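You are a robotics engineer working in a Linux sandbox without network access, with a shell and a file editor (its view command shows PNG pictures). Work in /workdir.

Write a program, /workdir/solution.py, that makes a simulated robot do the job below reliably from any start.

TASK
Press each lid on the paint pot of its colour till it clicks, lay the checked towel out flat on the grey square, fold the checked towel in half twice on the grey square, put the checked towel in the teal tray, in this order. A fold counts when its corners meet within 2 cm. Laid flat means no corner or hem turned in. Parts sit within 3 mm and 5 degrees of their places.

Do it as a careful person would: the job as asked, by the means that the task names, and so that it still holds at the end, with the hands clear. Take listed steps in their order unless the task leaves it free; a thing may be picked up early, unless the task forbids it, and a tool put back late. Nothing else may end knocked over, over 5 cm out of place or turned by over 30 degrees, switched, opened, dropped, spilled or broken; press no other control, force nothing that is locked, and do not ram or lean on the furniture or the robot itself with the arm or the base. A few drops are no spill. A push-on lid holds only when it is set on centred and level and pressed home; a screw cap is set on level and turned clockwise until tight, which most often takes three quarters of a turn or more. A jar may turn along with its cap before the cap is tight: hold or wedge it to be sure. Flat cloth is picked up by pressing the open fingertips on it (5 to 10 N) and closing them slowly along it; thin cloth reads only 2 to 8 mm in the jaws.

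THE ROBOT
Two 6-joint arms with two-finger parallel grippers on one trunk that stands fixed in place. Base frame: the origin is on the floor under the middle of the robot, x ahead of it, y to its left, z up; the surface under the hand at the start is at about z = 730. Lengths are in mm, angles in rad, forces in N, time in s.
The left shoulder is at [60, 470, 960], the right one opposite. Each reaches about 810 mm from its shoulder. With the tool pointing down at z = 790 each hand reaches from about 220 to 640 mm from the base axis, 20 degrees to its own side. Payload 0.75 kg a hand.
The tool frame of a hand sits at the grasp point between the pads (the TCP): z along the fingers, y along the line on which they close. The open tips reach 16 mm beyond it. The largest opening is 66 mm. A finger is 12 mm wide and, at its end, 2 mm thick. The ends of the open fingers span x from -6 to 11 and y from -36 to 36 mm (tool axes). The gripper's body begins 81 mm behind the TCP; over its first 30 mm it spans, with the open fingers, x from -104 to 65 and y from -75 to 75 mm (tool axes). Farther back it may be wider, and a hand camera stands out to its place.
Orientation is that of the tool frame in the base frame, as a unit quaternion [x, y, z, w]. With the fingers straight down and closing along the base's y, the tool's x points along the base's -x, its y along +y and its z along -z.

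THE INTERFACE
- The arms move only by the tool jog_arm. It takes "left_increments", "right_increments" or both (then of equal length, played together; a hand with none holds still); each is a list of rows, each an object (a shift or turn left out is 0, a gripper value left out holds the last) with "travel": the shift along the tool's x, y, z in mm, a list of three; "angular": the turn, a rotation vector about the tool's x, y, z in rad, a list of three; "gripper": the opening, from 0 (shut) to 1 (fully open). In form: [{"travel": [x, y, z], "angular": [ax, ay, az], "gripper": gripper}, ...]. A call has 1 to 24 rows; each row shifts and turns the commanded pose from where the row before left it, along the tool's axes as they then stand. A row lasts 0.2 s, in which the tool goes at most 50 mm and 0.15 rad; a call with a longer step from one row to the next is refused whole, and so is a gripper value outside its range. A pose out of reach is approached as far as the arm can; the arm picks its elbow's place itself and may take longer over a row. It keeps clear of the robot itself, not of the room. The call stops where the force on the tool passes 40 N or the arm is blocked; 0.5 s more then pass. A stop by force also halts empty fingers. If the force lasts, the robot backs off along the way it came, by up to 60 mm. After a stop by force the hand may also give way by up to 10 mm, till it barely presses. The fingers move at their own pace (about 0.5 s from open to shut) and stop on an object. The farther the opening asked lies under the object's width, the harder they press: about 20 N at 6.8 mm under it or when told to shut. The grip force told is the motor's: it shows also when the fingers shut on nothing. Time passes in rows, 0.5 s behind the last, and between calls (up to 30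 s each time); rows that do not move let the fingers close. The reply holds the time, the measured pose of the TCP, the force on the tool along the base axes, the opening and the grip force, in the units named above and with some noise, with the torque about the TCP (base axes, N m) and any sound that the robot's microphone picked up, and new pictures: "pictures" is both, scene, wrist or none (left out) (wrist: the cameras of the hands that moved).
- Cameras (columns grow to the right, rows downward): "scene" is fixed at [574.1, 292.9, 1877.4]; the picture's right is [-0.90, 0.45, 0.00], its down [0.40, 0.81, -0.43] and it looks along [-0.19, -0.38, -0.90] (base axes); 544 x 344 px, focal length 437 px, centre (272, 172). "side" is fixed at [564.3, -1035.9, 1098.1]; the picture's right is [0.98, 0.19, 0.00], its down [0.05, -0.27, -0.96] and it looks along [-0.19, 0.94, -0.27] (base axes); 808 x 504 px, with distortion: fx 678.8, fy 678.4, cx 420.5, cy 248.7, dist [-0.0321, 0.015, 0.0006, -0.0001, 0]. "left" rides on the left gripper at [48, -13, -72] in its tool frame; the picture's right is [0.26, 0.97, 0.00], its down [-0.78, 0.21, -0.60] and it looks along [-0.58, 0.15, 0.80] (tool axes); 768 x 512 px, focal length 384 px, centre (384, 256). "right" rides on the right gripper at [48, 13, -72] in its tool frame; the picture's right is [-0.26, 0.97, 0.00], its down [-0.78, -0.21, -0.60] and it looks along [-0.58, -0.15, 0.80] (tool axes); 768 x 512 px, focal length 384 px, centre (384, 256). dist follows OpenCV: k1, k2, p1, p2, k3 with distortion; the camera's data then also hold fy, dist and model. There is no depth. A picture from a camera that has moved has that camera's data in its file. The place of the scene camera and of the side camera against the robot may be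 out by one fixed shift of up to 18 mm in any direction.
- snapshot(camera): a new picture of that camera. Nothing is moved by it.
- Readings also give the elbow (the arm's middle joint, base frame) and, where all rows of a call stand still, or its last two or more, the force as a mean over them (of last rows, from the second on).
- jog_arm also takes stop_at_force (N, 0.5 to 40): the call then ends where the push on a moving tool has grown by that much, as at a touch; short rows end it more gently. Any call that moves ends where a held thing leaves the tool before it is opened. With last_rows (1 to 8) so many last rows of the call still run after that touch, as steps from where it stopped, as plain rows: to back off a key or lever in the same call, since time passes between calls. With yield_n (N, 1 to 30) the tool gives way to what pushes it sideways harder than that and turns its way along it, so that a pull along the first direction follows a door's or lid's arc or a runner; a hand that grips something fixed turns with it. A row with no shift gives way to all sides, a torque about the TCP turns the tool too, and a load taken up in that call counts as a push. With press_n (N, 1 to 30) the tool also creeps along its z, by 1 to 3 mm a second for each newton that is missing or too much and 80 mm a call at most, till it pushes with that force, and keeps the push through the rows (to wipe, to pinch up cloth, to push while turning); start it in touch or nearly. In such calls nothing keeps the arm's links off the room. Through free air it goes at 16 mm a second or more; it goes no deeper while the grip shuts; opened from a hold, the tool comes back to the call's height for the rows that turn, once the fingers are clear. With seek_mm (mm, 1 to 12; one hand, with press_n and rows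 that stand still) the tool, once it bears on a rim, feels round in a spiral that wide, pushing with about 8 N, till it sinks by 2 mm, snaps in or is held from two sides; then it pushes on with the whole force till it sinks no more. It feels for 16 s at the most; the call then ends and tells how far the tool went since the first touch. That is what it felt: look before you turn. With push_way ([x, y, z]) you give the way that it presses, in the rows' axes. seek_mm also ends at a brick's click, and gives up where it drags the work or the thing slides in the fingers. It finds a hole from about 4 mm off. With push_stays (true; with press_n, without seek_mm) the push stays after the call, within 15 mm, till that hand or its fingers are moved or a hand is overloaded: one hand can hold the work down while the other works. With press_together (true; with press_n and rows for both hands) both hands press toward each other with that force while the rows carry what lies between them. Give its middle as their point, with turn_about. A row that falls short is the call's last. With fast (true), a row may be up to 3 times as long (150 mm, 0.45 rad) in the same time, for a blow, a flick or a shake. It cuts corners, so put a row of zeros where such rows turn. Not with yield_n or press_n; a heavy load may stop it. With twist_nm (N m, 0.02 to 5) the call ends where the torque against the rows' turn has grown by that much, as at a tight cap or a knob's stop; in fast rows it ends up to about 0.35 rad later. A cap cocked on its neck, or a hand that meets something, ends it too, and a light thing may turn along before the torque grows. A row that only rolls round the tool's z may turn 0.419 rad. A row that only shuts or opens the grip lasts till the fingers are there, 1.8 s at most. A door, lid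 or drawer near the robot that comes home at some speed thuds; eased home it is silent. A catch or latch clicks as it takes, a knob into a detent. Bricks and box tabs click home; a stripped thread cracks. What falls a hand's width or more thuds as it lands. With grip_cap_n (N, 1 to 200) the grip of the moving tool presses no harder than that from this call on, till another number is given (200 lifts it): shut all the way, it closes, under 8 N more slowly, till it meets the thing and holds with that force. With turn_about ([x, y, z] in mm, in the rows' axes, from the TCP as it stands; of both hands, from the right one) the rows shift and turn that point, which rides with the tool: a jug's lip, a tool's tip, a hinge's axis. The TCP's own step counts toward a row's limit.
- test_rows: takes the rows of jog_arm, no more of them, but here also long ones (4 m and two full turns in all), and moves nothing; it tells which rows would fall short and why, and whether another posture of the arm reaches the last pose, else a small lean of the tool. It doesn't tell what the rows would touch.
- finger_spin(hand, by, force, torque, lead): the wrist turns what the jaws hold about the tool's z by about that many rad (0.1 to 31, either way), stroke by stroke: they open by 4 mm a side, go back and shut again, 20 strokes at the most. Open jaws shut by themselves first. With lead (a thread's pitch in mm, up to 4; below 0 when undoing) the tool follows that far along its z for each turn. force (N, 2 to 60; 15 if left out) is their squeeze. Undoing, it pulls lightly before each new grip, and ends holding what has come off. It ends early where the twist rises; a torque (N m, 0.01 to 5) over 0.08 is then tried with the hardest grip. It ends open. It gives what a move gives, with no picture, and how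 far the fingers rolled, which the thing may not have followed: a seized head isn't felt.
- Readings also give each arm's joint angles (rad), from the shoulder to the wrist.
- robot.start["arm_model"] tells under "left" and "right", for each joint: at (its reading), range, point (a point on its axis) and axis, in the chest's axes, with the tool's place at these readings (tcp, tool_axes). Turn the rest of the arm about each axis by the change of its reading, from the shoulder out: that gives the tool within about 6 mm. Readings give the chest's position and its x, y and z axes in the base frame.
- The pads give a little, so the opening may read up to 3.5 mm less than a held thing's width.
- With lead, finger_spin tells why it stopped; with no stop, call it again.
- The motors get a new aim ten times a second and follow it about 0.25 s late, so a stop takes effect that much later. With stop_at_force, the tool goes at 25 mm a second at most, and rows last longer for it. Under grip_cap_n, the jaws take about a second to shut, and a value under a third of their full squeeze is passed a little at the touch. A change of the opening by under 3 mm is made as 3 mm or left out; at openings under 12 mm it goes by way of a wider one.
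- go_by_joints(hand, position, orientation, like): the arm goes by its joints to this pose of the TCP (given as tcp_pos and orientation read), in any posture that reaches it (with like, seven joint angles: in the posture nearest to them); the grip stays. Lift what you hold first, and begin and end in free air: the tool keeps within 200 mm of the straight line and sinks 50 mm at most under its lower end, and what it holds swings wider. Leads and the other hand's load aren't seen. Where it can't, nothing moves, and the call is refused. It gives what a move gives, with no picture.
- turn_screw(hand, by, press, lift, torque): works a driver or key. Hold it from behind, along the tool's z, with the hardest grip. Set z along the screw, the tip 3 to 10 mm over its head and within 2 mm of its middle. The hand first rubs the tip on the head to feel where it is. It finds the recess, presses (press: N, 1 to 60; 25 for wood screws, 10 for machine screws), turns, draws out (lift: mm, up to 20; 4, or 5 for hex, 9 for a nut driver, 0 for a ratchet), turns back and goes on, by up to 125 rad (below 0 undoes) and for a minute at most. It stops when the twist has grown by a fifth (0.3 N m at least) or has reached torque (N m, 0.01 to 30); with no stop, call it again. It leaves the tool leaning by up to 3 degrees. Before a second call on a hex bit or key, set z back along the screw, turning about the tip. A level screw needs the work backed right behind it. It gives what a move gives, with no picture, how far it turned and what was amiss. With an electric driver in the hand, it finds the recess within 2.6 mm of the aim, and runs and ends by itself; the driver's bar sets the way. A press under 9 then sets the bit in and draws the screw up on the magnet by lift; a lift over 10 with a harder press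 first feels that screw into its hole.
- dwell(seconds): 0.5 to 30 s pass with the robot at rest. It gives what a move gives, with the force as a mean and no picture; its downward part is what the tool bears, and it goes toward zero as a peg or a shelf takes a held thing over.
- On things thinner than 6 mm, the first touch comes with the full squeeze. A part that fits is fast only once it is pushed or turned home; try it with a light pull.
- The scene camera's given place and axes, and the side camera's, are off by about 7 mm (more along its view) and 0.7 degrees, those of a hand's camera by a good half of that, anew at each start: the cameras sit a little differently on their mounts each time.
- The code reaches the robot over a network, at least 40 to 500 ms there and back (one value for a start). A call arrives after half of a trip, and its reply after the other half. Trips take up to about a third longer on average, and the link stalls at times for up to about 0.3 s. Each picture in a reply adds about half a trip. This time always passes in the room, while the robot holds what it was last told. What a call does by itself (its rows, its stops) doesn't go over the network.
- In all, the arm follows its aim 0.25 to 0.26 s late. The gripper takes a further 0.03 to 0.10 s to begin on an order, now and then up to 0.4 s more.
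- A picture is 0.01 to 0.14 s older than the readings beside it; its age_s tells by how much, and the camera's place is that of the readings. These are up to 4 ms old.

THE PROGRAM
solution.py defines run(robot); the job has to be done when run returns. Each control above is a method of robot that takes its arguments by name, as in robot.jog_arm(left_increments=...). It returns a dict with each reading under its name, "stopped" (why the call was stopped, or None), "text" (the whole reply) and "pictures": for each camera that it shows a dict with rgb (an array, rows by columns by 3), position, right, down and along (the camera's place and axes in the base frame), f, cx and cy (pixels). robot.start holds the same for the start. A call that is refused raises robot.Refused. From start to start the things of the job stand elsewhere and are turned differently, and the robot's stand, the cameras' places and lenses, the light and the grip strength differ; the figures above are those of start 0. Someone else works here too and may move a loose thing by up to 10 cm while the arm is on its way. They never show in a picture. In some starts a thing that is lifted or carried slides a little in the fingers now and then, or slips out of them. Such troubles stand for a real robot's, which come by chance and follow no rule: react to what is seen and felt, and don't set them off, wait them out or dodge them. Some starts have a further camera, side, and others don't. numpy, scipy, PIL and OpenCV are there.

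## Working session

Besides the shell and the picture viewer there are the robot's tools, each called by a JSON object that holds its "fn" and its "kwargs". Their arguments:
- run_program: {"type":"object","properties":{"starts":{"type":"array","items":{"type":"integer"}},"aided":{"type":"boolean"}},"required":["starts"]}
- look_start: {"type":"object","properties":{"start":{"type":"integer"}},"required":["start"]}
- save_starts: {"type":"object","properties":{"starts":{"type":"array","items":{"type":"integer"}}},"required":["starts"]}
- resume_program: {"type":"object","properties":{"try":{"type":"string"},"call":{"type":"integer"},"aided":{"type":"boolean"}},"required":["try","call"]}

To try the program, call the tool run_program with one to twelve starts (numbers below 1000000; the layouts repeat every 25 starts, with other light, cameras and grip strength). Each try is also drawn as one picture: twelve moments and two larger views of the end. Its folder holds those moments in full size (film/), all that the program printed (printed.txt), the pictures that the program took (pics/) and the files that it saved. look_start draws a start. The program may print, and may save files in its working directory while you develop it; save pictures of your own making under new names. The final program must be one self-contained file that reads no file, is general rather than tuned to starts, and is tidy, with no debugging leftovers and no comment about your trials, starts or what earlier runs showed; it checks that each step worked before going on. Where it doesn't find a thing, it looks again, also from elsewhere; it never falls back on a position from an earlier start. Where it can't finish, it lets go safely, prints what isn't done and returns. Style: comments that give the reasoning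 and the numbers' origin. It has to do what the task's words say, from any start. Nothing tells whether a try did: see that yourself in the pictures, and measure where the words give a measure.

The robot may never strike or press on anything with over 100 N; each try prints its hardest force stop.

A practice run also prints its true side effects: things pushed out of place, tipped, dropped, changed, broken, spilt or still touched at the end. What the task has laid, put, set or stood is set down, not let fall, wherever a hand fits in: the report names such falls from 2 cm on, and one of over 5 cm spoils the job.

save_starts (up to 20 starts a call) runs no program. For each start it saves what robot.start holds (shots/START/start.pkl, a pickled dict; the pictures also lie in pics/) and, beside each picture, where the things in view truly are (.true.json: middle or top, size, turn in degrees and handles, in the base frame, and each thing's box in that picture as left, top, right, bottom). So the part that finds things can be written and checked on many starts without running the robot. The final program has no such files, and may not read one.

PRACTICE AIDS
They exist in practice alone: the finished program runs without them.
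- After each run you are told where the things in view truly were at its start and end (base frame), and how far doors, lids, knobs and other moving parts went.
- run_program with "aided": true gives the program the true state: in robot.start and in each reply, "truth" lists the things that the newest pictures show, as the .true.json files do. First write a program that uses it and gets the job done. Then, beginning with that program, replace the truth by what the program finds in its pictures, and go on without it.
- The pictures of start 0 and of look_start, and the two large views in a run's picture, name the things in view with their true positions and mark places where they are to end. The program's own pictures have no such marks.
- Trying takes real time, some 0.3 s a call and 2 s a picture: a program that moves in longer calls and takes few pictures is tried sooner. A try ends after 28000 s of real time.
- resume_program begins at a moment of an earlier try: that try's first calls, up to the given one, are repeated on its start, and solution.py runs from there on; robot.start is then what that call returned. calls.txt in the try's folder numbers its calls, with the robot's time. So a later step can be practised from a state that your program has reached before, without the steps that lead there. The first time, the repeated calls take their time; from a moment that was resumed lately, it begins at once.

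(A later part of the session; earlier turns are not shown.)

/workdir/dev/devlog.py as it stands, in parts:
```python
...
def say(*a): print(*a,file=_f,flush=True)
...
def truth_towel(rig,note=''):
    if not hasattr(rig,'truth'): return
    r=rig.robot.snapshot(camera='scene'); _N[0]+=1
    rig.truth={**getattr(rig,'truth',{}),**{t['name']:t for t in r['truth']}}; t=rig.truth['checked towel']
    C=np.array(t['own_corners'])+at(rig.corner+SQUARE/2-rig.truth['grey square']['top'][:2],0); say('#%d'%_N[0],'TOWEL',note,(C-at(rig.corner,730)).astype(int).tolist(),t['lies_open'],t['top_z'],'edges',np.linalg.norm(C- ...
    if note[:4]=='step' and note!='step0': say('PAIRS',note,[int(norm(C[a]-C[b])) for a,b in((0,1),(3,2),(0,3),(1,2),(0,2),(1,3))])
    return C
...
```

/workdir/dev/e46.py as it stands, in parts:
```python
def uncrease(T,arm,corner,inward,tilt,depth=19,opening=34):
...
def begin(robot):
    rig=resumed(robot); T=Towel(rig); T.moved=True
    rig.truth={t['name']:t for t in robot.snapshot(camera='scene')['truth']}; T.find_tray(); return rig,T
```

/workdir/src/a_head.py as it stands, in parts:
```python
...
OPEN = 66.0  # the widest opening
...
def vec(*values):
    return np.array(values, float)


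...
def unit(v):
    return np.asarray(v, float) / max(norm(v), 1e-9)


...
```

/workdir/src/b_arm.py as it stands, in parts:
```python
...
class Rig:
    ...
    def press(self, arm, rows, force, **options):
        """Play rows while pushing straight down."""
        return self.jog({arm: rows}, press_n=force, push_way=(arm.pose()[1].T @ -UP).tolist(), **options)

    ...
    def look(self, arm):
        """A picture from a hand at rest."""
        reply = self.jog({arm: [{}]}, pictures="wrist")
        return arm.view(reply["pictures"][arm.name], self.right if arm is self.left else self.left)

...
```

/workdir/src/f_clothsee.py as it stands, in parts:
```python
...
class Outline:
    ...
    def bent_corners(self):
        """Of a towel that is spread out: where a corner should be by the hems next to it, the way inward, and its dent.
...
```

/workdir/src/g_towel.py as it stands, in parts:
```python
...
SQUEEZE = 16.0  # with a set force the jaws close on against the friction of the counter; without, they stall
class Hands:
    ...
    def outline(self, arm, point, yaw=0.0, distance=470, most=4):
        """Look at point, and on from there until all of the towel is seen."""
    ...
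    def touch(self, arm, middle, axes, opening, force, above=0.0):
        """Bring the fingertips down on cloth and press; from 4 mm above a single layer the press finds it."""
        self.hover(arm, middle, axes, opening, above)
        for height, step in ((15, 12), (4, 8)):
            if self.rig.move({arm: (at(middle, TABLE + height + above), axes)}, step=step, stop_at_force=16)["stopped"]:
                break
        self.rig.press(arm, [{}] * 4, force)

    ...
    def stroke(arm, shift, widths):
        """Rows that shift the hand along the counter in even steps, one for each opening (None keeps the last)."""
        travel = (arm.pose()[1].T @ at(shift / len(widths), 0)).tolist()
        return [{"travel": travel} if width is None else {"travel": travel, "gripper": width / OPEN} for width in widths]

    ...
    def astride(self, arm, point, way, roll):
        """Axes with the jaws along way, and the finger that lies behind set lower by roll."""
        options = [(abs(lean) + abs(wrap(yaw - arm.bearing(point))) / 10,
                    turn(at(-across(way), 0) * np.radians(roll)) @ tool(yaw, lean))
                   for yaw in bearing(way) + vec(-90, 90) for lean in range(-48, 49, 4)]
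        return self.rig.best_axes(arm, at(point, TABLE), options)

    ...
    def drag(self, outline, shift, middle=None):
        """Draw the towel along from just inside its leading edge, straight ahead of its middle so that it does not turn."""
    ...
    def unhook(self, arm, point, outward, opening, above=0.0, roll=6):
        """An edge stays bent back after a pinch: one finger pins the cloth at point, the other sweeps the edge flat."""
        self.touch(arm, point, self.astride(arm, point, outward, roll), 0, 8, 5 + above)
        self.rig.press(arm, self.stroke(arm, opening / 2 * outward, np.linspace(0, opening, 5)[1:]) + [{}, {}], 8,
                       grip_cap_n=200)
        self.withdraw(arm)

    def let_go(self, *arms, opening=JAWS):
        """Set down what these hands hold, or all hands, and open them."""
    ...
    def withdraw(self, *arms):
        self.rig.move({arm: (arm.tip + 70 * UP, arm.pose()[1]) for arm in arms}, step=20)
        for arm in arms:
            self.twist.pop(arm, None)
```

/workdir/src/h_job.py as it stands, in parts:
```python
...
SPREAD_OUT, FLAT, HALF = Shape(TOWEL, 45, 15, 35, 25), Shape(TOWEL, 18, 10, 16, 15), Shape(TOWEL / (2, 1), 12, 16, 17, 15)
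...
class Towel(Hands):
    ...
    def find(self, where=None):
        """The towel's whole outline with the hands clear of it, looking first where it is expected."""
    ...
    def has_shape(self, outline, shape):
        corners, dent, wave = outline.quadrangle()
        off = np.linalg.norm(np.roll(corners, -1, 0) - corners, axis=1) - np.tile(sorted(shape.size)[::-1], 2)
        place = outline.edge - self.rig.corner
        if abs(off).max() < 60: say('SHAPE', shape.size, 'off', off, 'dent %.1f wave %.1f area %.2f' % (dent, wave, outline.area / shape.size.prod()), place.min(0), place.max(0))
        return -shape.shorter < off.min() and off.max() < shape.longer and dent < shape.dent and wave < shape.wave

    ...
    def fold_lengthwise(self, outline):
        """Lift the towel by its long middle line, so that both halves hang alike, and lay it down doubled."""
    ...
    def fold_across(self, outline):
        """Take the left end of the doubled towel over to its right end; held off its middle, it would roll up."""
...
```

View /workdir/tmp/m.png

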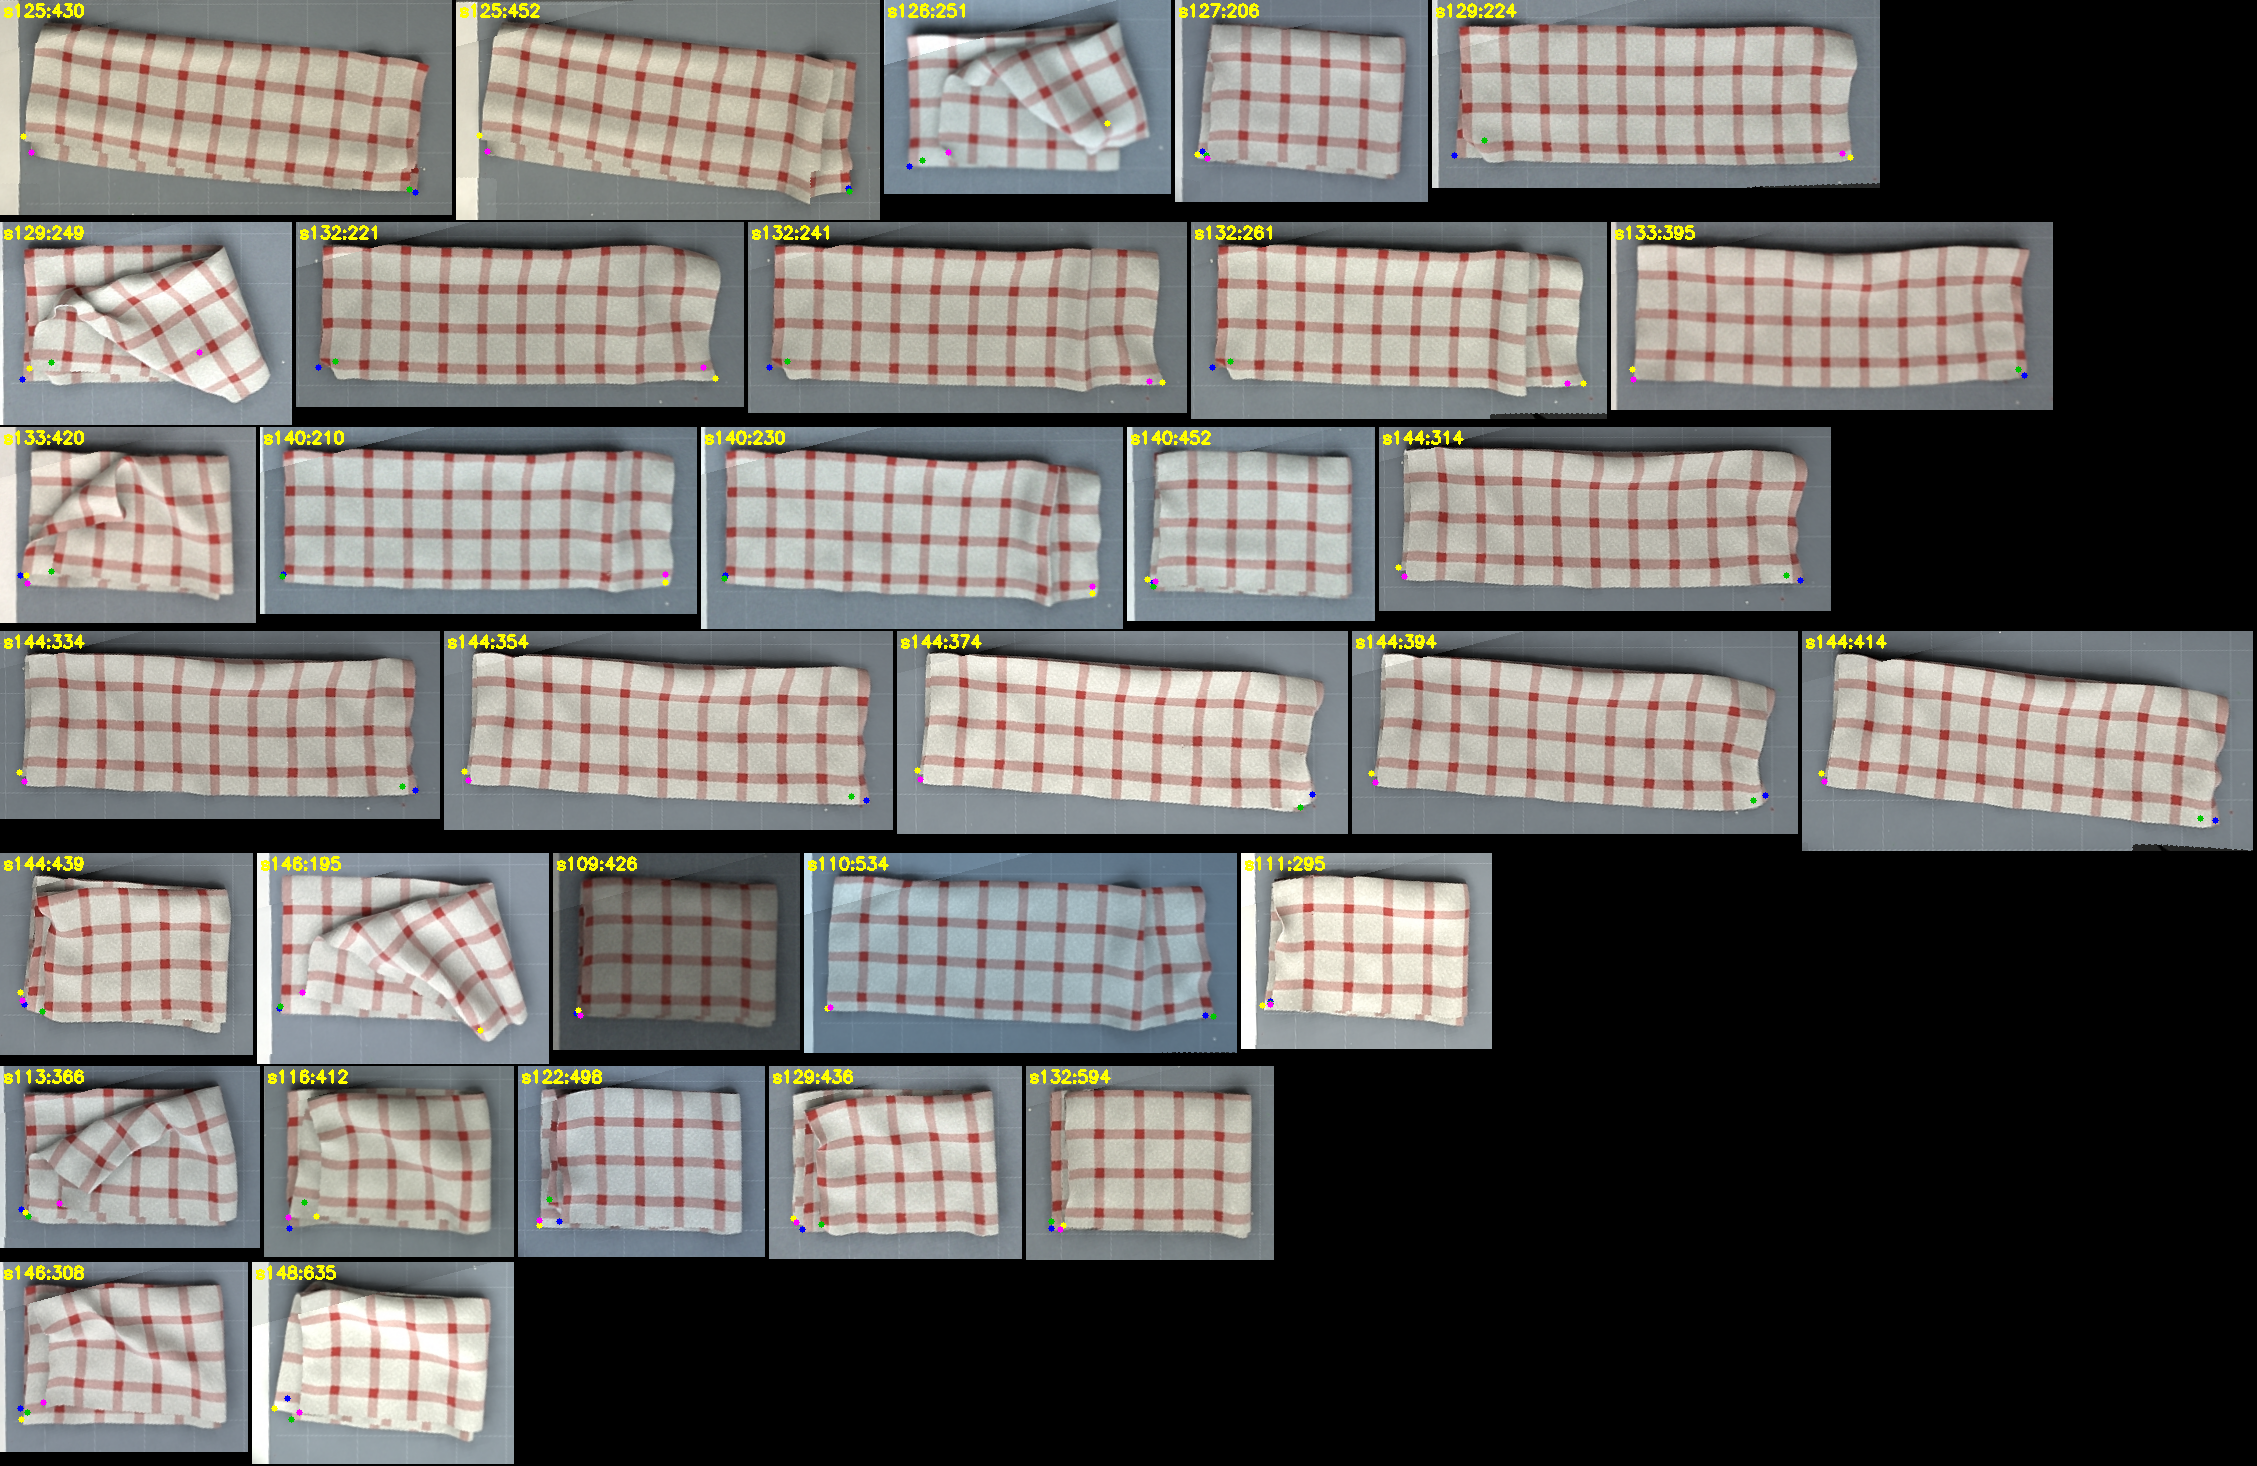

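```bash
cd /workdir && cat src/b_arm.py; cat lib.py; cat mk.py
```

```text
# ---------------------------------------------------------------- the arms

JOINTS = [0, 1, 3, 4, 5, 6]  # the third of the seven readings belongs to no joint
# How far off the calibration's unknowns are likely to be: six joint zeros, the
# hand camera's turn and shift on its mount, and the shift of the whole arm.
SPREAD = np.r_[np.radians([1.5, 0.5, 0.6, 3, 2.5, 3]), np.radians([0.4] * 3), [4.0] * 3, 15, 15, 1.5]
# How far each joint trails its command, measured by stepping it to and fro.
FRICTION = np.radians([0.1, 0.3, 0.38, 0.15, 0.18, 0.1])
# From shoulder to wrist the links are 606 mm long. Short of 580 the elbow keeps
# enough bend to be steered, and short of 550 enough for fine work.
STRETCH, EASY_STRETCH = 580.0, 550.0
ROLL = 160.0  # the hand turns half a turn either way from the arm's bearing; this leaves a margin


class Arm:
    """One arm's kinematics, and the errors that lie between its readings and the truth."""

    def __init__(self, name, start):
        model = start["arm_model"][name]
        chest = np.array(start["chest position"], float)
        self.name = name
        self.axis = np.array([unit(model["axis"][j]) for j in JOINTS])
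        self.point = np.array([model["point"][j] for j in JOINTS]) + chest
        self.zero = np.array([model["at"][j] for j in JOINTS])
        self.range = np.array([model["range"][j] for j in JOINTS])
        self.tcp = np.array(model["tcp"]) + chest
        self.axes = Rotation.from_matrix(model["tool_axes"]).as_matrix()
        self.shoulder = self.point[1]
        self.error = np.zeros(len(SPREAD))
        self.sightings = []
        self.lead = np.zeros(6)  # by how much each joint's command is ahead of the joint
        self.update(start)

    def update(self, reply):
        self.read_tcp = np.array(reply[self.name + "_tcp_pos"], float)
        self.read_axes = Rotation.from_quat(reply[self.name + "_orientation"]).as_matrix()
        self.joints = np.array(reply[self.name + "_joint angles"], float)[JOINTS]
        self.elbow = np.array(reply[self.name + "_elbow"], float)
        self.width = reply[self.name + "_gripper_width"]
        self.squeeze = reply[self.name + "_grip_force"]
        self.force = np.array(reply[self.name + "_ft_force"], float)

    def forward(self, joints):
        """The TCP, the tool's axes and the Jacobian at these joint angles."""
        spin, shift, axes, points = np.eye(3), np.zeros(3), [], []
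        steps = turn(self.axis * (joints - self.zero)[:, None])
        for axis, point, step in zip(self.axis, self.point, steps):
            axes.append(spin @ axis)
            points.append(spin @ point + shift)
            shift = shift + spin @ (point - step @ point)
            spin = spin @ step
        tcp = spin @ self.tcp + shift
        return tcp, spin @ self.axes, np.vstack([np.cross(axes, tcp - np.array(points)).T, np.transpose(axes)])

    def inverse(self, tcp, axes):
        """Joint angles for a pose, elbow up, or None where it is out of reach."""
        way = tcp - 200 * axes[:, 2] - self.shoulder  # the wrist lies 200 mm behind the TCP
        waist = np.arctan2(way[1], way[0])
        roll = np.radians(wrap(bearing(axes[:2, 1]) - 90 - np.degrees(waist)))
        joints = vec(waist * self.axis[0, 2], 0.4, 1.7, 0, 1.0, roll * -self.axis[0, 2])
        weight = np.repeat([1.0, 200.0], 3)
        for _ in range(40):
            here, here_axes, jacobian = self.forward(joints)
            miss = np.r_[tcp - here, rotvec(axes @ here_axes.T)] * weight
            if norm(miss) < 0.02:
                inside = np.all((joints > self.range[:, 0]) & (joints < self.range[:, 1]))
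                return joints if inside else None
            jacobian = jacobian * weight[:, None]
            step = np.linalg.solve(jacobian.T @ jacobian + 4 * np.eye(6), jacobian.T @ miss)
            joints = joints + step * min(1.0, 0.4 / np.abs(step).max())
        return None

    def correction(self, joints, error=None):
        """The turn and shift that take a read pose to the true one at these joint angles."""
        error = self.error if error is None else error
        tcp, axes, _ = self.forward(joints)
        true_tcp, true_axes, _ = self.forward(joints + error[:6])
        spin = true_axes @ axes.T
        return spin, true_tcp + error[12:] - spin @ tcp

    def pose(self):
        spin, shift = self.correction(self.joints)
        axes = spin @ self.read_axes
        return spin @ self.read_tcp + shift + TIP * axes[:, 2], axes

    @property
    def tip(self):
        return self.pose()[0]

    def as_read(self, tip, axes):
        """What TCP and axes will read when the hand truly has this pose."""
        tcp = tip - TIP * axes[:, 2]
        joints = self.inverse(tcp - self.error[12:], axes)
        spin, shift = self.correction(self.joints if joints is None else joints - self.error[:6])
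        return spin.T @ (tcp - shift), spin.T @ axes

    def with_lead(self, poses):
        """The commands for a run of read poses: each joint is led by its friction, the way it is to go."""
        commands, last = [], None
        for tcp, axes in poses:
            joints = self.inverse(tcp, axes)
            if joints is not None:
                # The shoulder's friction grows with its load, and so with the reach.
                friction = FRICTION + np.eye(6)[1] * np.radians(0.0017) * norm((tcp - self.shoulder)[:2])
                if last is not None:
                    # A very small turn takes up only part of the lead, so that it cannot overshoot by much.
                    self.lead = np.clip(self.lead + 4 * (joints - last), -friction, friction)
                last = joints
            twist = self.forward(self.joints if last is None else last)[2] @ self.lead
            commands.append((tcp + twist[:3], turn(twist[3:]) @ axes))
        return commands

    def stretch(self, tip, axes):
        return norm(tip - (200 + TIP) * axes[:, 2] - self.shoulder)

    def lean_for(self, tip, stretch=STRETCH):
        """The least lean with which the arm reaches tip."""
        needed = [self.stretch(tip, tool(self.bearing(tip), lean)) for lean in range(71)]
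        return next((lean for lean, s in enumerate(needed) if s < stretch), int(np.argmin(needed)))

    def eased(self, tcp, axes, stretch):
        """The pose leaned about the fingertips until it needs no more than this stretch: a straight elbow locks."""
        tip = tcp + TIP * axes[:, 2]
        outward = turn(at(-across(heading(self.bearing(tip))), 0) * np.radians(0.25))
        while stretch < self.stretch(tip, axes) > self.stretch(tip, outward @ axes):
            axes = outward @ axes
        return tip - TIP * axes[:, 2], axes

    def distance(self, points):
        return np.linalg.norm(points[..., :2] - self.shoulder[:2], axis=-1)

    def bearing(self, point):
        return bearing(np.asarray(point)[:2] - self.shoulder[:2])

    def reaching(self, tip, yaw=None):
        """A pose at tip, as upright as the reach allows and as near to yaw as the wrist's stops do."""
        towards = self.bearing(tip)
        roll = 0.0 if yaw is None else np.clip(wrap(yaw - towards), -ROLL, ROLL)
        return tip, tool(towards + roll, self.lean_for(tip), towards)

    def ends(self, start, end):
        """Two poses as position, tilt and yaw (rad), the yaw going the long way if the wrist's stop is in the short."""
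        (tilt, yaw), (end_tilt, end_yaw) = tilt_and_yaw(start[1]), tilt_and_yaw(end[1])
        change, swing = wrap(end_yaw - yaw), self.bearing(end[0]) - self.bearing(start[0])
        if abs(change - swing) > 15:
            change = wrap(end_yaw - self.bearing(end[0])) - wrap(yaw - self.bearing(start[0])) + swing
        return np.r_[start[0], tilt, np.radians(yaw)], np.r_[end[0], end_tilt, np.radians(yaw + change)]

    def camera(self, reading, error=None):
        """The hand camera's true position and axes, from the readings that came with a picture."""
        error = self.error if error is None else error
        joints, hand_axes, position, axes = reading
        spin, shift = self.correction(joints, error)
        return (spin @ (position + hand_axes @ error[9:12]) + shift,
                spin @ turn(hand_axes @ error[6:9]) @ axes)

    def hulls(self):
        """Sets of points whose convex hulls cover the fingers, the hand and the forearm."""
        tip, axes = self.pose()
        fingers = [[(x, side * (self.width / 2 + y), z - TIP) for z, xs, ys in FINGER for x in xs for y in ys]
                   for side in (-1, 1)]
        ball = 55 * np.vstack([np.eye(3), -np.eye(3)])
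        forearm = np.vstack([tip - (200 + TIP) * axes[:, 2] + ball, self.elbow + ball])
        return [tip + np.array(points) @ axes.T for points in fingers + [HULL]] + [forearm]

    def view(self, picture, other):
        """A hand camera's picture with its true pose, and its fingers and the other arm masked out."""
        view = View(picture)
        view.reading = (self.joints, self.read_axes, view.position, view.axes)
        view.position, view.axes = self.camera(view.reading)
        view.tip, view.hand_axes = self.pose()
        view.hide(self.hulls()[:2] + other.hulls())
        return view

    def calibrate(self, reading=None, position=None, axes=None):
        """Refit the errors, with one more sighting of where the camera truly was."""
        if reading is not None:
            self.sightings.append((reading, position, axes))

        def misses(scaled):
            out = [scaled]
            for reading, position, axes in self.sightings:
                model_position, model_axes = self.camera(reading, scaled * SPREAD)
                # The grid gives the camera to about 0.5 mm and 0.1 degrees.
                out += [(model_position - position) / 0.5, np.degrees(rotvec(model_axes @ axes.T)) / 0.1]
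            return np.concatenate(out)

        self.error = least_squares(misses, self.error / SPREAD, loss="soft_l1", f_scale=3.0).x * SPREAD


# The fingers widen from the tips to their roots: tool z, then the spans in x and y.
FINGER = [(17.5, (-7.5, 9), (-1.5, 4)), (-45, (-34, 36), (-1.5, 24)), (-80, (-34, 36), (-1.5, 40))]

# The hand's outermost points in tool axes, from the fingertips: the box on its
# bracket, the finger rail, the camera and the wrist.
HULL = np.array([(x, side * y, z) for side in (-1, 1) for xs, y, zs in (
    ((-110, -65), 25, (-100, -151)), ((-22, 22), 75, (-97, -127)), ((65,), 30, (-78, -104)),
    ((-35, 35), 35, (-160, -230))) for x in xs for z in zs])
# The room: the wall and its sill in x from the square's corner; the robot's own bench.
WALL, SILL, SILL_Z = 515.0, 462.0, 900.0
BENCH_X, BENCH_Z = 178.0, 832.0
OVER_ALL = 850.0  # fingertips at this height clear everything on the counter


class Rig:
    """Both arms, moved by their true poses."""

    def __init__(self, robot):
        self.robot = robot
        self.left, self.right = Arm("left", robot.start), Arm("right", robot.start)
        self.corner = None  # the grey square's near right corner
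        self.scene_corner = None  # the same, as the scene camera has it
        self.snaps = 0  # how many have been heard

    def jog(self, rows, **options):
        """Play rows, given for each arm, in calls of at most 24."""
        count = max(len(r) for r in rows.values())
        for first in range(0, count, 24):
            reply = self.robot.jog_arm(
                **{arm.name + "_increments": r[first:first + 24] for arm, r in rows.items()}, **options)
            self.left.update(reply)
            self.right.update(reply)
            self.snaps += any(line.startswith("heard") and ("snap" in line or "click" in line)
                              for line in reply["text"].splitlines())
            trace(self, rows, reply, options)
            if reply["stopped"]:
                for arm in rows:  # a stop sets the command to where the hand is
                    arm.lead = np.zeros(6)
                break
        return reply

    def move(self, paths, step=45.0, width=None, rest=0, **options):
        """Take each arm through its poses, starting from where it is read to be.

        The arms pass their n-th poses together; step is the most that a row of 0.2 s goes.
        """
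        paths = {arm: path if isinstance(path, list) else [path] for arm, path in paths.items()}
        legs = [dict(zip(paths, goals)) for goals in zip(*paths.values())]
        poses = {arm: [(arm.read_tcp, arm.read_axes)] for arm in paths}
        for leg in legs:
            self.extend(poses, {arm: arm.as_read(*goal) for arm, goal in leg.items()}, step, 0.13, STRETCH + 12)
        if len(legs) > 1 and any(arm.inverse(*pose) is None for arm in poses for pose in poses[arm]):
            # Rows are relative, so one that falls short would shift all later legs: start each afresh.
            for leg in legs:
                reply = self.move(leg, step, width, rest * (leg is legs[-1]), **options)
                if reply["stopped"]:
                    break
            return reply
        led = {arm: arm.with_lead(poses[arm]) for arm in paths}
        commands = {arm: led[arm][:1] for arm in paths}
        for goals in list(zip(*led.values()))[1:]:
            self.extend(commands, dict(zip(led, goals)), 49.9, 0.145, np.inf)  # the limits of a row
        rows = {arm: [{"travel": (axes.T @ (next_tcp - tcp)).tolist(), "angular": rotvec(axes.T @ next_axes).tolist()}
                      for (tcp, axes), (next_tcp, next_axes) in zip(path, path[1:])] + [{} for _ in range(rest)]
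                for arm, path in commands.items()}
        if width is not None:
            for arm_rows in rows.values():
                arm_rows[0]["gripper"] = width / OPEN
        return self.jog(rows, **options)

    @staticmethod
    def extend(paths, goals, step, radians, stretch):
        """Continue each arm's list of poses to its goal, all in the same number of even steps."""
        ends = {arm: arm.ends(path[-1], goals[arm]) for arm, path in paths.items()}
        count = int(max(np.ceil(max(norm((end - start)[:3]) / step, norm((end - start)[3:]) / radians, 0.5))
                        for start, end in ends.values()))
        while True:
            more = {arm: [arm.eased(x[:3], turn(at(x[3:5], 0)) @ tool(np.degrees(x[5])), stretch)
                          for x in np.linspace(start, end, count + 1)] for arm, (start, end) in ends.items()}
            if count > 200 or all(norm(rotvec(a[1].T @ b[1])) <= radians
                                  for path in more.values() for a, b in zip(path, path[1:])):
                break
            count += 1
        for arm, path in more.items():
            paths[arm] += path[1:]

    def settle(self, poses, within=2.0, degrees=1.0, tries=5, **options):
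        """Joint friction leaves a hand some mm short: ask for the rest until it is there."""
        for attempt in range(tries + 1):
            off = {}
            for arm, (tip, axes) in poses.items():
                here, here_axes = arm.pose()
                if norm(tip - here) > within or np.degrees(norm(rotvec(axes @ here_axes.T))) > degrees:
                    off[arm] = (tip, axes)
            if not off or attempt == tries:
                return not off
            self.move(off, step=20.0, **options)

    def room(self, arm, tip, axes):
        """By how many mm a pose is clear of the furniture and of the arm's own limits."""
        tcp = tip - TIP * axes[:, 2]
        joints = arm.inverse(tcp, axes)
        if joints is None:
            return -100.0
        x, _, z = (tip + HULL @ axes.T).T
        ahead = self.corner[0] + np.where(z > SILL_Z - 20, SILL, WALL) - x
        behind = np.maximum(x - BENCH_X, z - BENCH_Z) + 8  # the robot keeps off its bench by itself
        stops = np.minimum(joints - arm.range[:, 0], arm.range[:, 1] - joints)
        return min(ahead.min(), behind.min(), z.min() - 755,  # the tray's rim
                   600 - arm.stretch(tip, axes),
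                   2 * np.degrees(stops.min()), np.degrees(abs(joints[4])))  # a straight wrist cannot be steered

    def best_axes(self, arm, tip, options):
        """Of (cost, axes) options the cheapest that has room at tip and on the last 45 mm before it."""
        best, least = None, np.inf
        for cost, axes in sorted(options, key=lambda option: option[0]):
            if cost < least:
                room = min(self.room(arm, tip - back * axes[:, 2], axes) for back in (0, 45))
                cost += 6 * max(0.0, 14 - room) + 30 * max(0.0, 5 - room)
                cost += max(0.0, arm.stretch(tip, axes) - EASY_STRETCH)
                if cost < least:
                    best, least = axes, cost
        return best

    def level(self, arm, tip, yaw):
        """The most upright pose at tip with both fingertips at one height."""
        return tip, self.best_axes(arm, tip, [(abs(lean), tool(yaw, lean)) for lean in range(-45, 46, 3)])

    def press(self, arm, rows, force, **options):
        """Play rows while pushing straight down."""
        return self.jog({arm: rows}, press_n=force, push_way=(arm.pose()[1].T @ -UP).tolist(), **options)

    def travel(self, arm, tip, axes, height=OVER_ALL, **options):
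        """Go to a pose over the top of things, turning the hand only well away from sill and bench."""
        def stage(point):
            return vec(np.clip(point[0], 270, self.corner[0] + 300), point[1], max(point[2], height))

        here, here_axes = arm.pose()
        path = [(here - np.clip(height - here[2], 0, 45) * here_axes[:, 2], here_axes), (stage(here), here_axes),
                (stage(tip), axes), (tip, axes)]
        path = [pose for pose, before in zip(path, [(here, here_axes)] + path)
                if norm(pose[0] - before[0]) > 1 or pose[1] is not before[1]]
        return self.move({arm: path}, **options)

    def grip(self, arms, *widths, **options):
        return self.jog({arm: [{"gripper": w / OPEN} for w in widths] for arm in arms}, **options)

    def look(self, arm):
        """A picture from a hand at rest."""
        reply = self.jog({arm: [{}]}, pictures="wrist")
        return arm.view(reply["pictures"][arm.name], self.right if arm is self.left else self.left)

    def overview(self):
        """A picture from the scene camera, shifted to agree with the arms and with these masked out."""
        view = View(self.robot.snapshot(camera="scene")["pictures"]["scene"])
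        if self.scene_corner is not None:
            view.position += at(self.corner - self.scene_corner, 0)
            view.hide(self.left.hulls() + self.right.hulls())
        return view


import glob,pickle,os,numpy as np,cv2
for _p in sorted(glob.glob('/workdir/src/*.py')): exec(compile(open(_p).read(),_p,'exec'))
np.set_printoptions(precision=1,suppress=True,linewidth=220)
say=print
def trace(*a): pass
from mont import mont
from truth import truth
def start(s): return pickle.load(open(f'/workdir/shots/{s}/start.pkl','rb'))
def loadview(f):
    d=pickle.load(open(f,'rb'));rgb=cv2.imdecode(d['png'],1)[...,::-1].copy()
    v=View(dict(rgb=rgb,f=383.7,cx=384,cy=256,position=d['position'],right=d['axes'][:,0],down=d['axes'][:,1],along=d['axes'][:,2]))
    v.free=np.unpackbits(d['free']).reshape(rgb.shape[:2])>0
    for k in('tip','hand_axes','width','reading','corner','truth'): setattr(v,k,d[k])
    return v
exec(open('/workdir/dev/show.py').read())

def outlines(run,key=None,nth=0):
    """(name, Outline) for each outline of a run, or the nth after each log line with key."""
    import re
    for d in sorted(glob.glob(f'/workdir/runs/{run}*')):
        if not os.path.exists(d+'/log.txt'): continue
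        vs={int(re.search(r'v(\d+)_',f).group(1)):f for f in glob.glob(d+'/v*.pkl')}; looks=[]; want=-1 if key else 0
        for l in open(d+'/log.txt'):
            if key and re.search(key,l): want=nth
            if l.startswith('STATE'): corner=np.array(eval(l.split(' ',2)[2])['corner'])
            if l.startswith('TRAY'): n=[float(x) for x in re.findall(r'-?\d+\.?\d*',l)]; tray=Tray(corner+n[:2],heading(n[2]))
            if '/look ' in l:
                n=int(l.split()[0][1:]); looks=looks+[n] if 'view_of' in l else []
            if l.startswith('OUTLINE'):
                if want==0:
                    views=[loadview(vs[n]) for n in looks if n in vs]
                    if views: o=Outline(views,views[0].corner,tray); o.corner=views[0].corner; yield d[14:]+':'+l.split()[1],o
                if key: want-=1
                looks=[]
def sheet(ims,cols,f='/workdir/tmp/m.png',scale=1):
    ims=[cv2.resize(i,None,fx=scale,fy=scale,interpolation=cv2.INTER_AREA) for i in ims]; rows=[]
    for k in range(0,len(ims),cols):
        h=max(i.shape[0] for i in ims[k:k+cols]); rows.append(np.hstack([np.pad(i,((0,h-i.shape[0]),(0,4),(0,0))) for i in ims[k:k+cols]]))
    w=max(r.shape[1] for r in rows); cv2.imwrite(f,np.vstack([np.pad(r,((0,2),(0,w-r.shape[1]),(0,0))) for r in rows]))

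def at_hems(run,pick=None):
    """(name, Outline, line) for the outline before each HEMS line."""
    import re
    for d in sorted(glob.glob(f'/workdir/runs/{run}*')):
        vs={int(re.search(r'v(\d+)_',f).group(1)):f for f in glob.glob(d+'/v*.pkl')}; looks=[]
        for l in open(d+'/log.txt'):
            if l.startswith('STATE'): corner=np.array(eval(l.split(' ',2)[2])['corner'])
            if l.startswith('TRAY'): n=[float(x) for x in re.findall(r'-?\d+\.?\d*',l)]; tray=Tray(corner+n[:2],heading(n[2]))
            if '/look ' in l:
                n=int(l.split()[0][1:]); looks=looks+[n] if 'view_of' in l else []
            if l.startswith('OUTLINE'): last,looks=looks,[]; name=d[14:].replace('_start','s')+':'+l.split()[1]
            if l.startswith('HEMS') and (pick is None or pick(name,l)):
                views=[loadview(vs[n]) for n in last if n in vs]; o=Outline(views,corner,tray); o.corner=corner; o.tray=tray; yield name,o,l

def load_outline(e):
    vs=[loadview(f) for f in e['files']]; o=Outline(vs,e['corner'],Tray(*e['tray'])); o.views=vs; o.corner=e['corner']; o.C=e['C']; return o
def cached(f):
    for n,d in pickle.load(open(f,'rb')).items():
        o=Outline.__new__(Outline); o.__dict__=d; yield n,o
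def draw_checks(o,name='',truth=True):
    ch=Checks(o); img=cv2.resize(o.img[...,::-1],None,fx=2,fy=2); px=lambda p:tuple(((np.asarray(p)[:2]-o.low)/CELL*2+0.5)[::-1].astype(int).tolist())
    for p,ls in zip(ch.points,ch.links):
        for q in ls: cv2.line(img,px(p),px(q),(120,60,0),1)
    for c in ch.corners:
        cv2.polylines(img,[np.array([px(p) for p in [c.point,*c.hem]])],False,(0,200,0),4); cv2.circle(img,px(c.point),8,(255,0,0),-1); cv2.putText(img,'%.0f'%c.error,px(c.point+35*c.inward),0,1.1,(255,0,0),3)
    for a,b in ch.whole_hems(): cv2.line(img,px(a.point+20*a.inward),px(b.point+20*b.inward),(255,0,255),3)
    if truth and o.C is not None:
        for k,c in enumerate(o.C): cv2.putText(img,str(k),(px(c)[0]-8,px(c)[1]+8),0,0.9,(0,255,255),2)
    cv2.putText(img,name,(3,22),0,0.9,(0,255,255),2); return img
import sys,glob,pickle,re
args=sys.argv[1:]; extra=''
if '--from' in args:
    i=args.index('--from'); run=args[i+1]; del args[i:i+2]
    s=int(run.split('start')[1])%25
    d=pickle.load(open(f'/workdir/shots/{s}/start.pkl','rb'))
    st=[l for l in open(f'/workdir/runs/{run}/log.txt') if l.startswith('STATE')][0].split(' ',2)[2]
    extra=f"\nMODEL={d['arm_model']!r}\nSTATE={st}\ndef resumed(robot):\n    robot.start['arm_model']=MODEL; robot.start['chest position']=[0,0,960]\n    rig=Rig(robot); load_state(rig,STATE); save_state(rig); return rig\n"
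parts=[open(p).read() for p in sorted(glob.glob('/workdir/src/*.py'))]
parts+= [open('/workdir/dev/devlog.py').read(),extra]+[open(p).read() for p in args]
s='\n'.join(parts); compile(s,'s','exec'); open('/workdir/solution.py','w').write(s)
```

```bash
cd /workdir && grep -n "SWEEP\|robot's b" runs/080_start116/log.txt | cut -c1-170 | head -20; grep -c "robot's b" runs/080_*/log.txt; cat > dev/e48.py <<'E'
def inch(T,arm,outer,way,amount,opening=54,force=8):
    middle=outer-opening/2*way
    T.touch(arm,middle,T.astride(arm,middle,-way,0),opening,force,5); T.rig.look(arm)
    T.rig.press(arm,T.stroke(arm,amount/2*way,np.linspace(opening,opening-amount,4)[1:])+[{}],force,grip_cap_n=SQUEEZE,push_stays=True); T.rig.look(arm)
    T.rig.press(arm,T.stroke(arm,(amount+8)/2*way,np.linspace(opening-amount,opening+8,4)[1:])+[{},{}],force,grip_cap_n=200); T.rig.look(arm)
    T.withdraw(arm)
def run(robot):
    rig,T=begin(robot)
    o=T.find((150,230)); T.drag(o,vec(42,5)); C=truth_towel(rig,'dragged')
    def where():
        T.outline(T.left,rig.corner+(80,60),0,230,1); C=truth_towel(rig)
        inward=unit(unit(C[0,:2]-C[1,:2])+unit(C[2,:2]-C[1,:2])); z=C[1,2]-731
        return C[1,:2]-(15-np.sqrt(max(0,225-z*z)))*inward,inward,z
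    c,inward,z=where(); T.unhook(T.left,c+58*inward,-inward,OPEN,-2,4)
    c,inward,z=where()
    if z>5: uncrease(T,T.left,c,inward,45); where()
    o=T.find((150,230)); T.has_shape(o,FLAT); say('BENT',o.bent_corners()); truth_towel(rig,'flat')
    T.fold_lengthwise(o); T.let_go(); truth_towel(rig,'step1')
    o=T.find((150,230)); T.has_shape(o,HALF)
    T.fold_across(o); T.let_go()
    for amount in (None,12):
        T.outline(T.left,rig.corner+(150,70),0,250,1); C=truth_towel(rig,'step2')
        k=C[:,2].argmax(); lag=C[C[:,2].argmin(),:2]-C[k,:2]
        inch(T,T.left,C[k,:2]+(-25,17),vec(0,-1),amount or np.clip(-lag[1],12,30))
    T.outline(T.left,rig.corner+(150,70),0,250,1); C=truth_towel(rig,'step2')
    T.unhook(T.left,C[:,:2].mean(0)+(-18,58),vec(0,-1),OPEN)
    T.outline(T.left,rig.corner+(150,70),0,250,1); C=truth_towel(rig,'step2')
E
python3 mk.py dev/e46.py dev/e48.py --from 080_start116
```

```text
489:SWEEP left [ 9.2 31.3] 14.181129247075836
772:SWEEP left [273.  401.8] 12.57961221491908
940:SWEEP left [  1.8 111.7] 15.407512990836034
947:SWEEP left [393.8 390.6] 14.208874766277866
runs/080_start106/log.txt:0
runs/080_start109/log.txt:0
runs/080_start110/log.txt:0
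runs/080_start111/log.txt:0
runs/080_start113/log.txt:0
runs/080_start116/log.txt:0
runs/080_start122/log.txt:0
runs/080_start129/log.txt:0
runs/080_start132/log.txt:0
runs/080_start137/log.txt:0
runs/080_start146/log.txt:0
runs/080_start148/log.txt:0
```

{"fn": "resume_program", "kwargs": {"try": "080_start116", "call": 216, "aided": true}}

```text
start 116: the program ran to its end; ended at 654 s after 149 calls; force stops 0; side effects: none; picture: runs/082_start116/film.png
truly, at the start (base frame, mm): four-pot paint set middle [399.0, -514.0, 750.0], turned -94.0 degrees; blue paint lid middle [512.0, -443.0, 735.0], turned 83.0 degrees; yellow paint lid middle [450.0, -326.0, 735.0], turned -90.0 degrees; purple paint lid middle [289.0, -373.0, 735.0], turned -67.0 degrees; orange paint lid middle [448.0, -398.0, 735.0], turned -88.0 degrees; checked towel middle [339.0, -205.0, 750.0], its own corners [[239.0, -98.0, 731.0], [266.0, -152.0, 731.0], [435.0, -288.0, 731.0], [433.0, -186.0, 761.0]], 23% lying open; grey square top [480.0, 195.0, 730.0], turned -90.0 degrees; towel tray top [622.0, -260.0, 734.0], turned -90.0 degrees; teal tray middle [622.0, -260.0, 742.0], turned -90.0 degrees
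truly, at the end (base frame, mm): four-pot paint set middle [395.0, -514.0, 750.0], turned -94.0 degrees; blue paint lid middle [315.0, -508.0, 769.0], turned 71.0 degrees; yellow paint lid middle [368.0, -512.0, 769.0], turned -42.0 degrees; purple paint lid middle [422.0, -516.0, 769.0], turned -90.0 degrees; orange paint lid middle [476.0, -519.0, 769.0], turned -106.0 degrees; checked towel middle [364.0, -3.0, 734.0], its own corners [[427.0, -91.0, 732.0], [423.0, -89.0, 731.0], [424.0, -102.0, 741.0], [427.0, -105.0, 737.0]], 27% lying open; grey square top [480.0, 195.0, 730.0], turned -90.0 degrees; towel tray top [622.0, -260.0, 734.0], turned -90.0 degrees; teal tray middle [622.0, -260.0, 742.0], turned -90.0 degrees
```

```bash
cd /workdir; grep -v '^#[0-9]* [a-z]' runs/082_start116/log.txt | cut -c1-200; grep "inch\|STOP" runs/082_start116/log.txt | cut -c1-170; ls runs/082_start116/ | grep pkl | tr '\n' ' '
```

```text
STATE 0 {'corner': [237.91, -86.31], 'scene': [236.0, -86.0], 'left': [-0.00694, -0.00019, -0.00647, 0.03649, -0.02797, -0.01803, -0.0003, 0.00487, 0.001, 1.0898, -5.14179, -3.58683, 2.29531, 2.58483,
TRAY [ 390. -176.] 90.0
OUTLINE 8 106890 [([297, 396], 1), ([278, 0], 1), ([6, 25], 2), ([28, 406], 3)]
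#16 TOWEL dragged [[319, 4, 1], [49, 43, 16], [80, 415, 6], [346, 395, 1]] 0.97 746.0 edges [272.2 373.4 265.8 391.9]
OUTLINE 19 57879 [([48, 37], 1), ([317, 4], 4)]
#20 TOWEL  [[319, 4, 1], [49, 43, 16], [80, 415, 6], [346, 395, 1]] 0.97 746.0 edges [272.2 373.4 265.8 391.9]
OUTLINE 28 55260 [([48, 38], 0), ([317, 3], 4)]
#29 TOWEL  [[319, 4, 1], [50, 42, 12], [80, 415, 6], [346, 395, 1]] 0.97 742.0 edges [270.9 374.3 265.8 391.9]
PINCH left [59.9 48.6] twist -90 1.6 17.4
#38 TOWEL bit [[317, 2, 1], [58, 46, 29], [80, 415, 6], [347, 394, 1]] 0.97 759.0 edges [263.2 370.4 266.9 393.1]
#40 TOWEL swung [[317, 2, 1], [125, 102, 78], [80, 415, 6], [347, 394, 1]] 0.92 808.0 edges [228.9 324.3 266.9 393.1]
#45 TOWEL released [[317, 2, 1], [46, 34, 10], [80, 415, 6], [347, 394, 1]] 0.98 740.0 edges [272.  382.5 266.9 393.1]
OUTLINE 48 56632 [([45, 33], 1), ([315, 1], 3)]
#49 TOWEL  [[317, 2, 1], [46, 34, 10], [80, 415, 6], [347, 394, 1]] 0.98 740.0 edges [272.  382.5 266.9 393.1]
OUTLINE 55 108031 [([44, 30], 0), ([351, 395], 1), ([81, 415], 2), ([316, -1], 3)]
SHAPE [275. 395.] off [-10.    2.   -3.5   0.6] dent 13.2 wave 8.1 area 0.99 [44. -2.] [350.  416.5]
BENT []
#56 TOWEL flat [[317, 2, 1], [46, 34, 10], [80, 415, 6], [347, 394, 1]] 0.98 740.0 edges [272.  382.5 266.9 393.1]
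HALFWAY 4.9
MIDDLE left first -6.3 tip -0.6
#63 TOWEL pinched [[320, 6, 1], [46, 34, 10], [103, 423, 2], [328, 399, 1]] 0.94 749.0 edges [274.6 393.2 225.3 393.1]
PINCH left [212.5 368.5] twist 0 2.2 16.5
MIDDLE right first 3.1 tip -0.7
#71 TOWEL pinched [[298, 4, 1], [68, 29, 10], [104, 421, 2], [329, 397, 1]] 0.87 765.0 edges [230.5 393.7 225.3 394.2]
PINCH right [185.9  52.2] twist 0 2.2 17.0
#74 TOWEL hanging [[184, 10, 22], [163, 18, 25], [211, 405, 15], [217, 401, 18]] 0.1 889.0 edges [ 22.7 390.1   7.8 392.4]
#82 TOWEL step1 [[173, 17, 4], [166, 18, 1], [167, 414, 1], [170, 409, 1]] 0.5 747.0 edges [  7.7 396.    5.8 392. ]
PAIRS step1 [7, 5, 392, 396, 397, 391]
OUTLINE 87 53084 [([174, 12], 1), ([175, 413], 2), ([43, 21], 8), ([41, 409], 8)]
SHAPE [137.5 395. ] off [-7.8 -1.6  6.1 -6.5] dent 14.1 wave 11.0 area 0.98 [40.1 14.5] [184.8 414.8]
WEDGED 11.8
WEDGED 11.6
PINCH left [114.5 368. ] twist 90 3.0 15.4
#103 TOWEL hooked [[172, 17, 2], [167, 18, 1], [169, 35, 10], [170, 4, 14]] 0.27 756.0 edges [ 5.2 19.3 31.3 17.8]
OUTLINE 111 21377 [([179, 6], 9)]
#112 TOWEL step2 [[179, 16, 2], [174, 17, 1], [178, 19, 11], [177, 2, 11]] 0.26 752.0 edges [ 5.2 11.  17.  16.8]
PAIRS step2 [5, 17, 16, 10, 9, 18]
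OUTLINE 124 21638 [([189, -12], 5)]
#125 TOWEL step2 [[184, 1, 2], [179, 3, 1], [180, -7, 14], [183, -13, 8]] 0.27 752.0 edges [ 5.5 16.4  9.  15.3]
PAIRS step2 [5, 9, 15, 16, 14, 17]
OUTLINE 137 22266 [([180, -20], 9)]
#138 TOWEL step2 [[189, -8, 2], [184, -7, 1], [185, -20, 11], [189, -23, 7]] 0.27 751.0 edges [ 5.2 16.4  6.4 15.8]
PAIRS step2 [5, 6, 15, 16, 15, 17]
OUTLINE 146 22585 [([131, -22], 9), ([186, -18], 8)]
#147 TOWEL step2 [[196, -6, 2], [192, -4, 1], [193, -17, 11], [196, -20, 7]] 0.27 751.0 edges [ 4.6 16.4  5.8 14.9]
PAIRS step2 [4, 5, 14, 16, 14, 17]
#59 raise_middle/pinch/touch l t=505/192 [451.2 281.5 745.7] roll -0.3 lean 0 F [2 0 2] w 50.8 0.1 
#60 raise_middle/pinch/touch l t=506/194 [450.7 282.3 734.9] roll 0.1 lean 0 F [2 0 2] w 50.8 0.0 
#61 pinch/touch/press l t=507/197 [452.9 281.6 733.6] roll 0.8 lean 1 F [ 0  0 18] w 50.0 0.7 
#62 raise_middle/pinch/press l t=511/208 [451.2 281.8 733.4] roll 0.4 lean 0 F [-2  1 10] w 2.2 17.1 
#63 TOWEL pinched [[320, 6, 1], [46, 34, 10], [103, 423, 2], [328, 399, 1]] 0.94 749.0 edges [274.6 393.2 225.3 393.1]
#67 raise_middle/pinch/touch r t=518/238 [426.8 -33.6 747.8] roll -0.4 lean 6 F [-5 -5  2] w 51.0 0.1 
#68 raise_middle/pinch/touch r t=520/244 [426.1 -32.3 735.5] roll -0.5 lean 6 F [2 1 1] w 51.0 0.1 
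#69 pinch/touch/press r t=522/253 [425.9 -32.4 730.6] roll -0.6 lean 6 F [-5 -7 12] w 49.2 0.2 
#70 raise_middle/pinch/press r t=526/268 [425.1 -30.6 730.4] roll -0.5 lean 7 F [-2 -2 11] w 2.2 16.9 
#71 TOWEL pinched [[298, 4, 1], [68, 29, 10], [104, 421, 2], [329, 397, 1]] 0.87 765.0 edges [230.5 393.7 225.3 394.2]
#89 fold_across/pinch_edge/touch l t=565/375 [351.7 310.4 745.3] roll -5.0 lean 5 F [ 0 -1  2] w 53.0 0.0 
#90 fold_across/pinch_edge/touch l t=566/378 [351.8 308.8 736.5] roll -5.0 lean 5 F [-1  1  2] w 53.0 0.0 
#91 pinch_edge/touch/press l t=568/382 [352.2 308.6 734.2] roll -4.9 lean 5 F [-9  6 20] w 53.6 1.0 
#92 fold_across/pinch_edge/press l t=571/391 [351.6 283.8 733.5] roll -5.3 lean 5 F [-3  2  2] w 12.0 14.3 
#93 fold_across/pinch_edge/press l t=572/397 [352.3 282.6 732.9] roll -5.5 lean 6 F [-5  4 16] w 11.8 14.1 
#94 fold_across/pinch_edge/press l t=575/407 [353.  280.  732.9] roll -5.3 lean 5 F [-1  0 12] w 11.6 13.9 
#95 fold_across/pinch_edge/press l t=579/417 [353.  280.1 733.4] roll -5.3 lean 5 F [ 0  0 11] w 5.2 16.8 
#96 fold_across/pinch_edge/caught l t=580/424 [352.4 281.7 749.4] roll -4.8 lean 5 F [ 0  0 -3] w 3.0 15.4 
#114 run/inch/touch l t=608/501 [392.1 -22.6 749. ] roll 0.0 lean 24 F [ 1 -2  1] w 54.0 0.2 
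#115 run/inch/touch l t=610/504 [392.1 -23.4 738.8] roll 0.1 lean 24 F [-3  6  2] w 54.0 0.0 
#116 inch/touch/press l t=611/510 [394.  -26.7 736.9] roll -0.7 lean 24 F [-4  6  8] w 54.0 0.1 
#117 run/inch/look l t=612/514 [394.2 -26.9 736.9] roll -0.7 lean 24 F [-4  6  7] w 54.0 0.0 
#118 run/inch/press l t=614/521 [397.3 -32.8 736.8] roll -1.1 lean 25 F [-5  9 10] w 40.8 0.5 
#119 run/inch/look l t=614/524 [397.3 -33.1 736.8] roll -1.1 lean 25 F [-4  8 10] w 40.8 1.4 
#120 run/inch/press l t=617/534 [399.4 -43.8 736.9] roll -1.2 lean 25 F [ 1 -2 10] w 62.0 0.6 
#121 run/inch/look l t=618/539 [399.5 -43.8 736.9] roll -1.2 lean 25 F [ 2 -1 12] w 61.8 0.1 
#122 run/inch/withdraw l t=619/545 [394.1 -41.4 794.6] roll 0.1 lean 24 F [ 0  0 -2] w 61.8 0.0 
#127 run/inch/touch l t=627/553 [392.8 -46.8 747.5] roll 0.7 lean 28 F [-3  5  2] w 53.8 0.1 
#128 run/inch/touch l t=628/554 [395.1 -53.3 742.1] roll -0.6 lean 28 F [-1  1  2] w 53.8 0.1 
#129 inch/touch/press l t=630/558 [397.3 -54.4 737.2] roll -0.9 lean 29 F [-4  8  8] w 54.0 0.2 
#130 run/inch/look l t=630/562 [397.5 -54.5 737.2] roll -1.0 lean 29 F [-4  7  8] w 54.0 0.3 
#131 run/inch/press l t=632/570 [400.7 -61.4 737.5] roll -1.5 lean 29 F [-4 10  9] w 41.2 1.5 
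#132 run/inch/look l t=633/575 [400.8 -61.5 737.5] roll -1.5 lean 29 F [-4  9  9] w 41.2 2.1 
#133 run/inch/press l t=635/583 [403.5 -70.4 737.4] roll -1.4 lean 29 F [-3  9 10] w 62.0 1.0 
#134 run/inch/look l t=636/589 [403.4 -70.5 737.4] roll -1.4 lean 29 F [-4 10 10] w 62.0 1.0 
#135 run/inch/withdraw l t=638/594 [397.8 -69.4 793.7] roll -0.7 lean 28 F [ 1 -1 -2] w 61.6 0.1 
v002_left.pkl v004_left.pkl v006_left.pkl v008_left.pkl v019_left.pkl v028_left.pkl v034_left.pkl v037_left.pkl v041_left.pkl v046_left.pkl v048_left.pkl v051_left.pkl v053_left.pkl v055_left.pkl v058_left.pkl v066_right.pkl v085_left.pkl v087_left.pkl v111_left.pkl v117_left.pkl v119_left.pkl v121_left.pkl v124_left.pkl v130_left.pkl v132_left.pkl v134_left.pkl v137_left.pkl v146_left.pkl 
```

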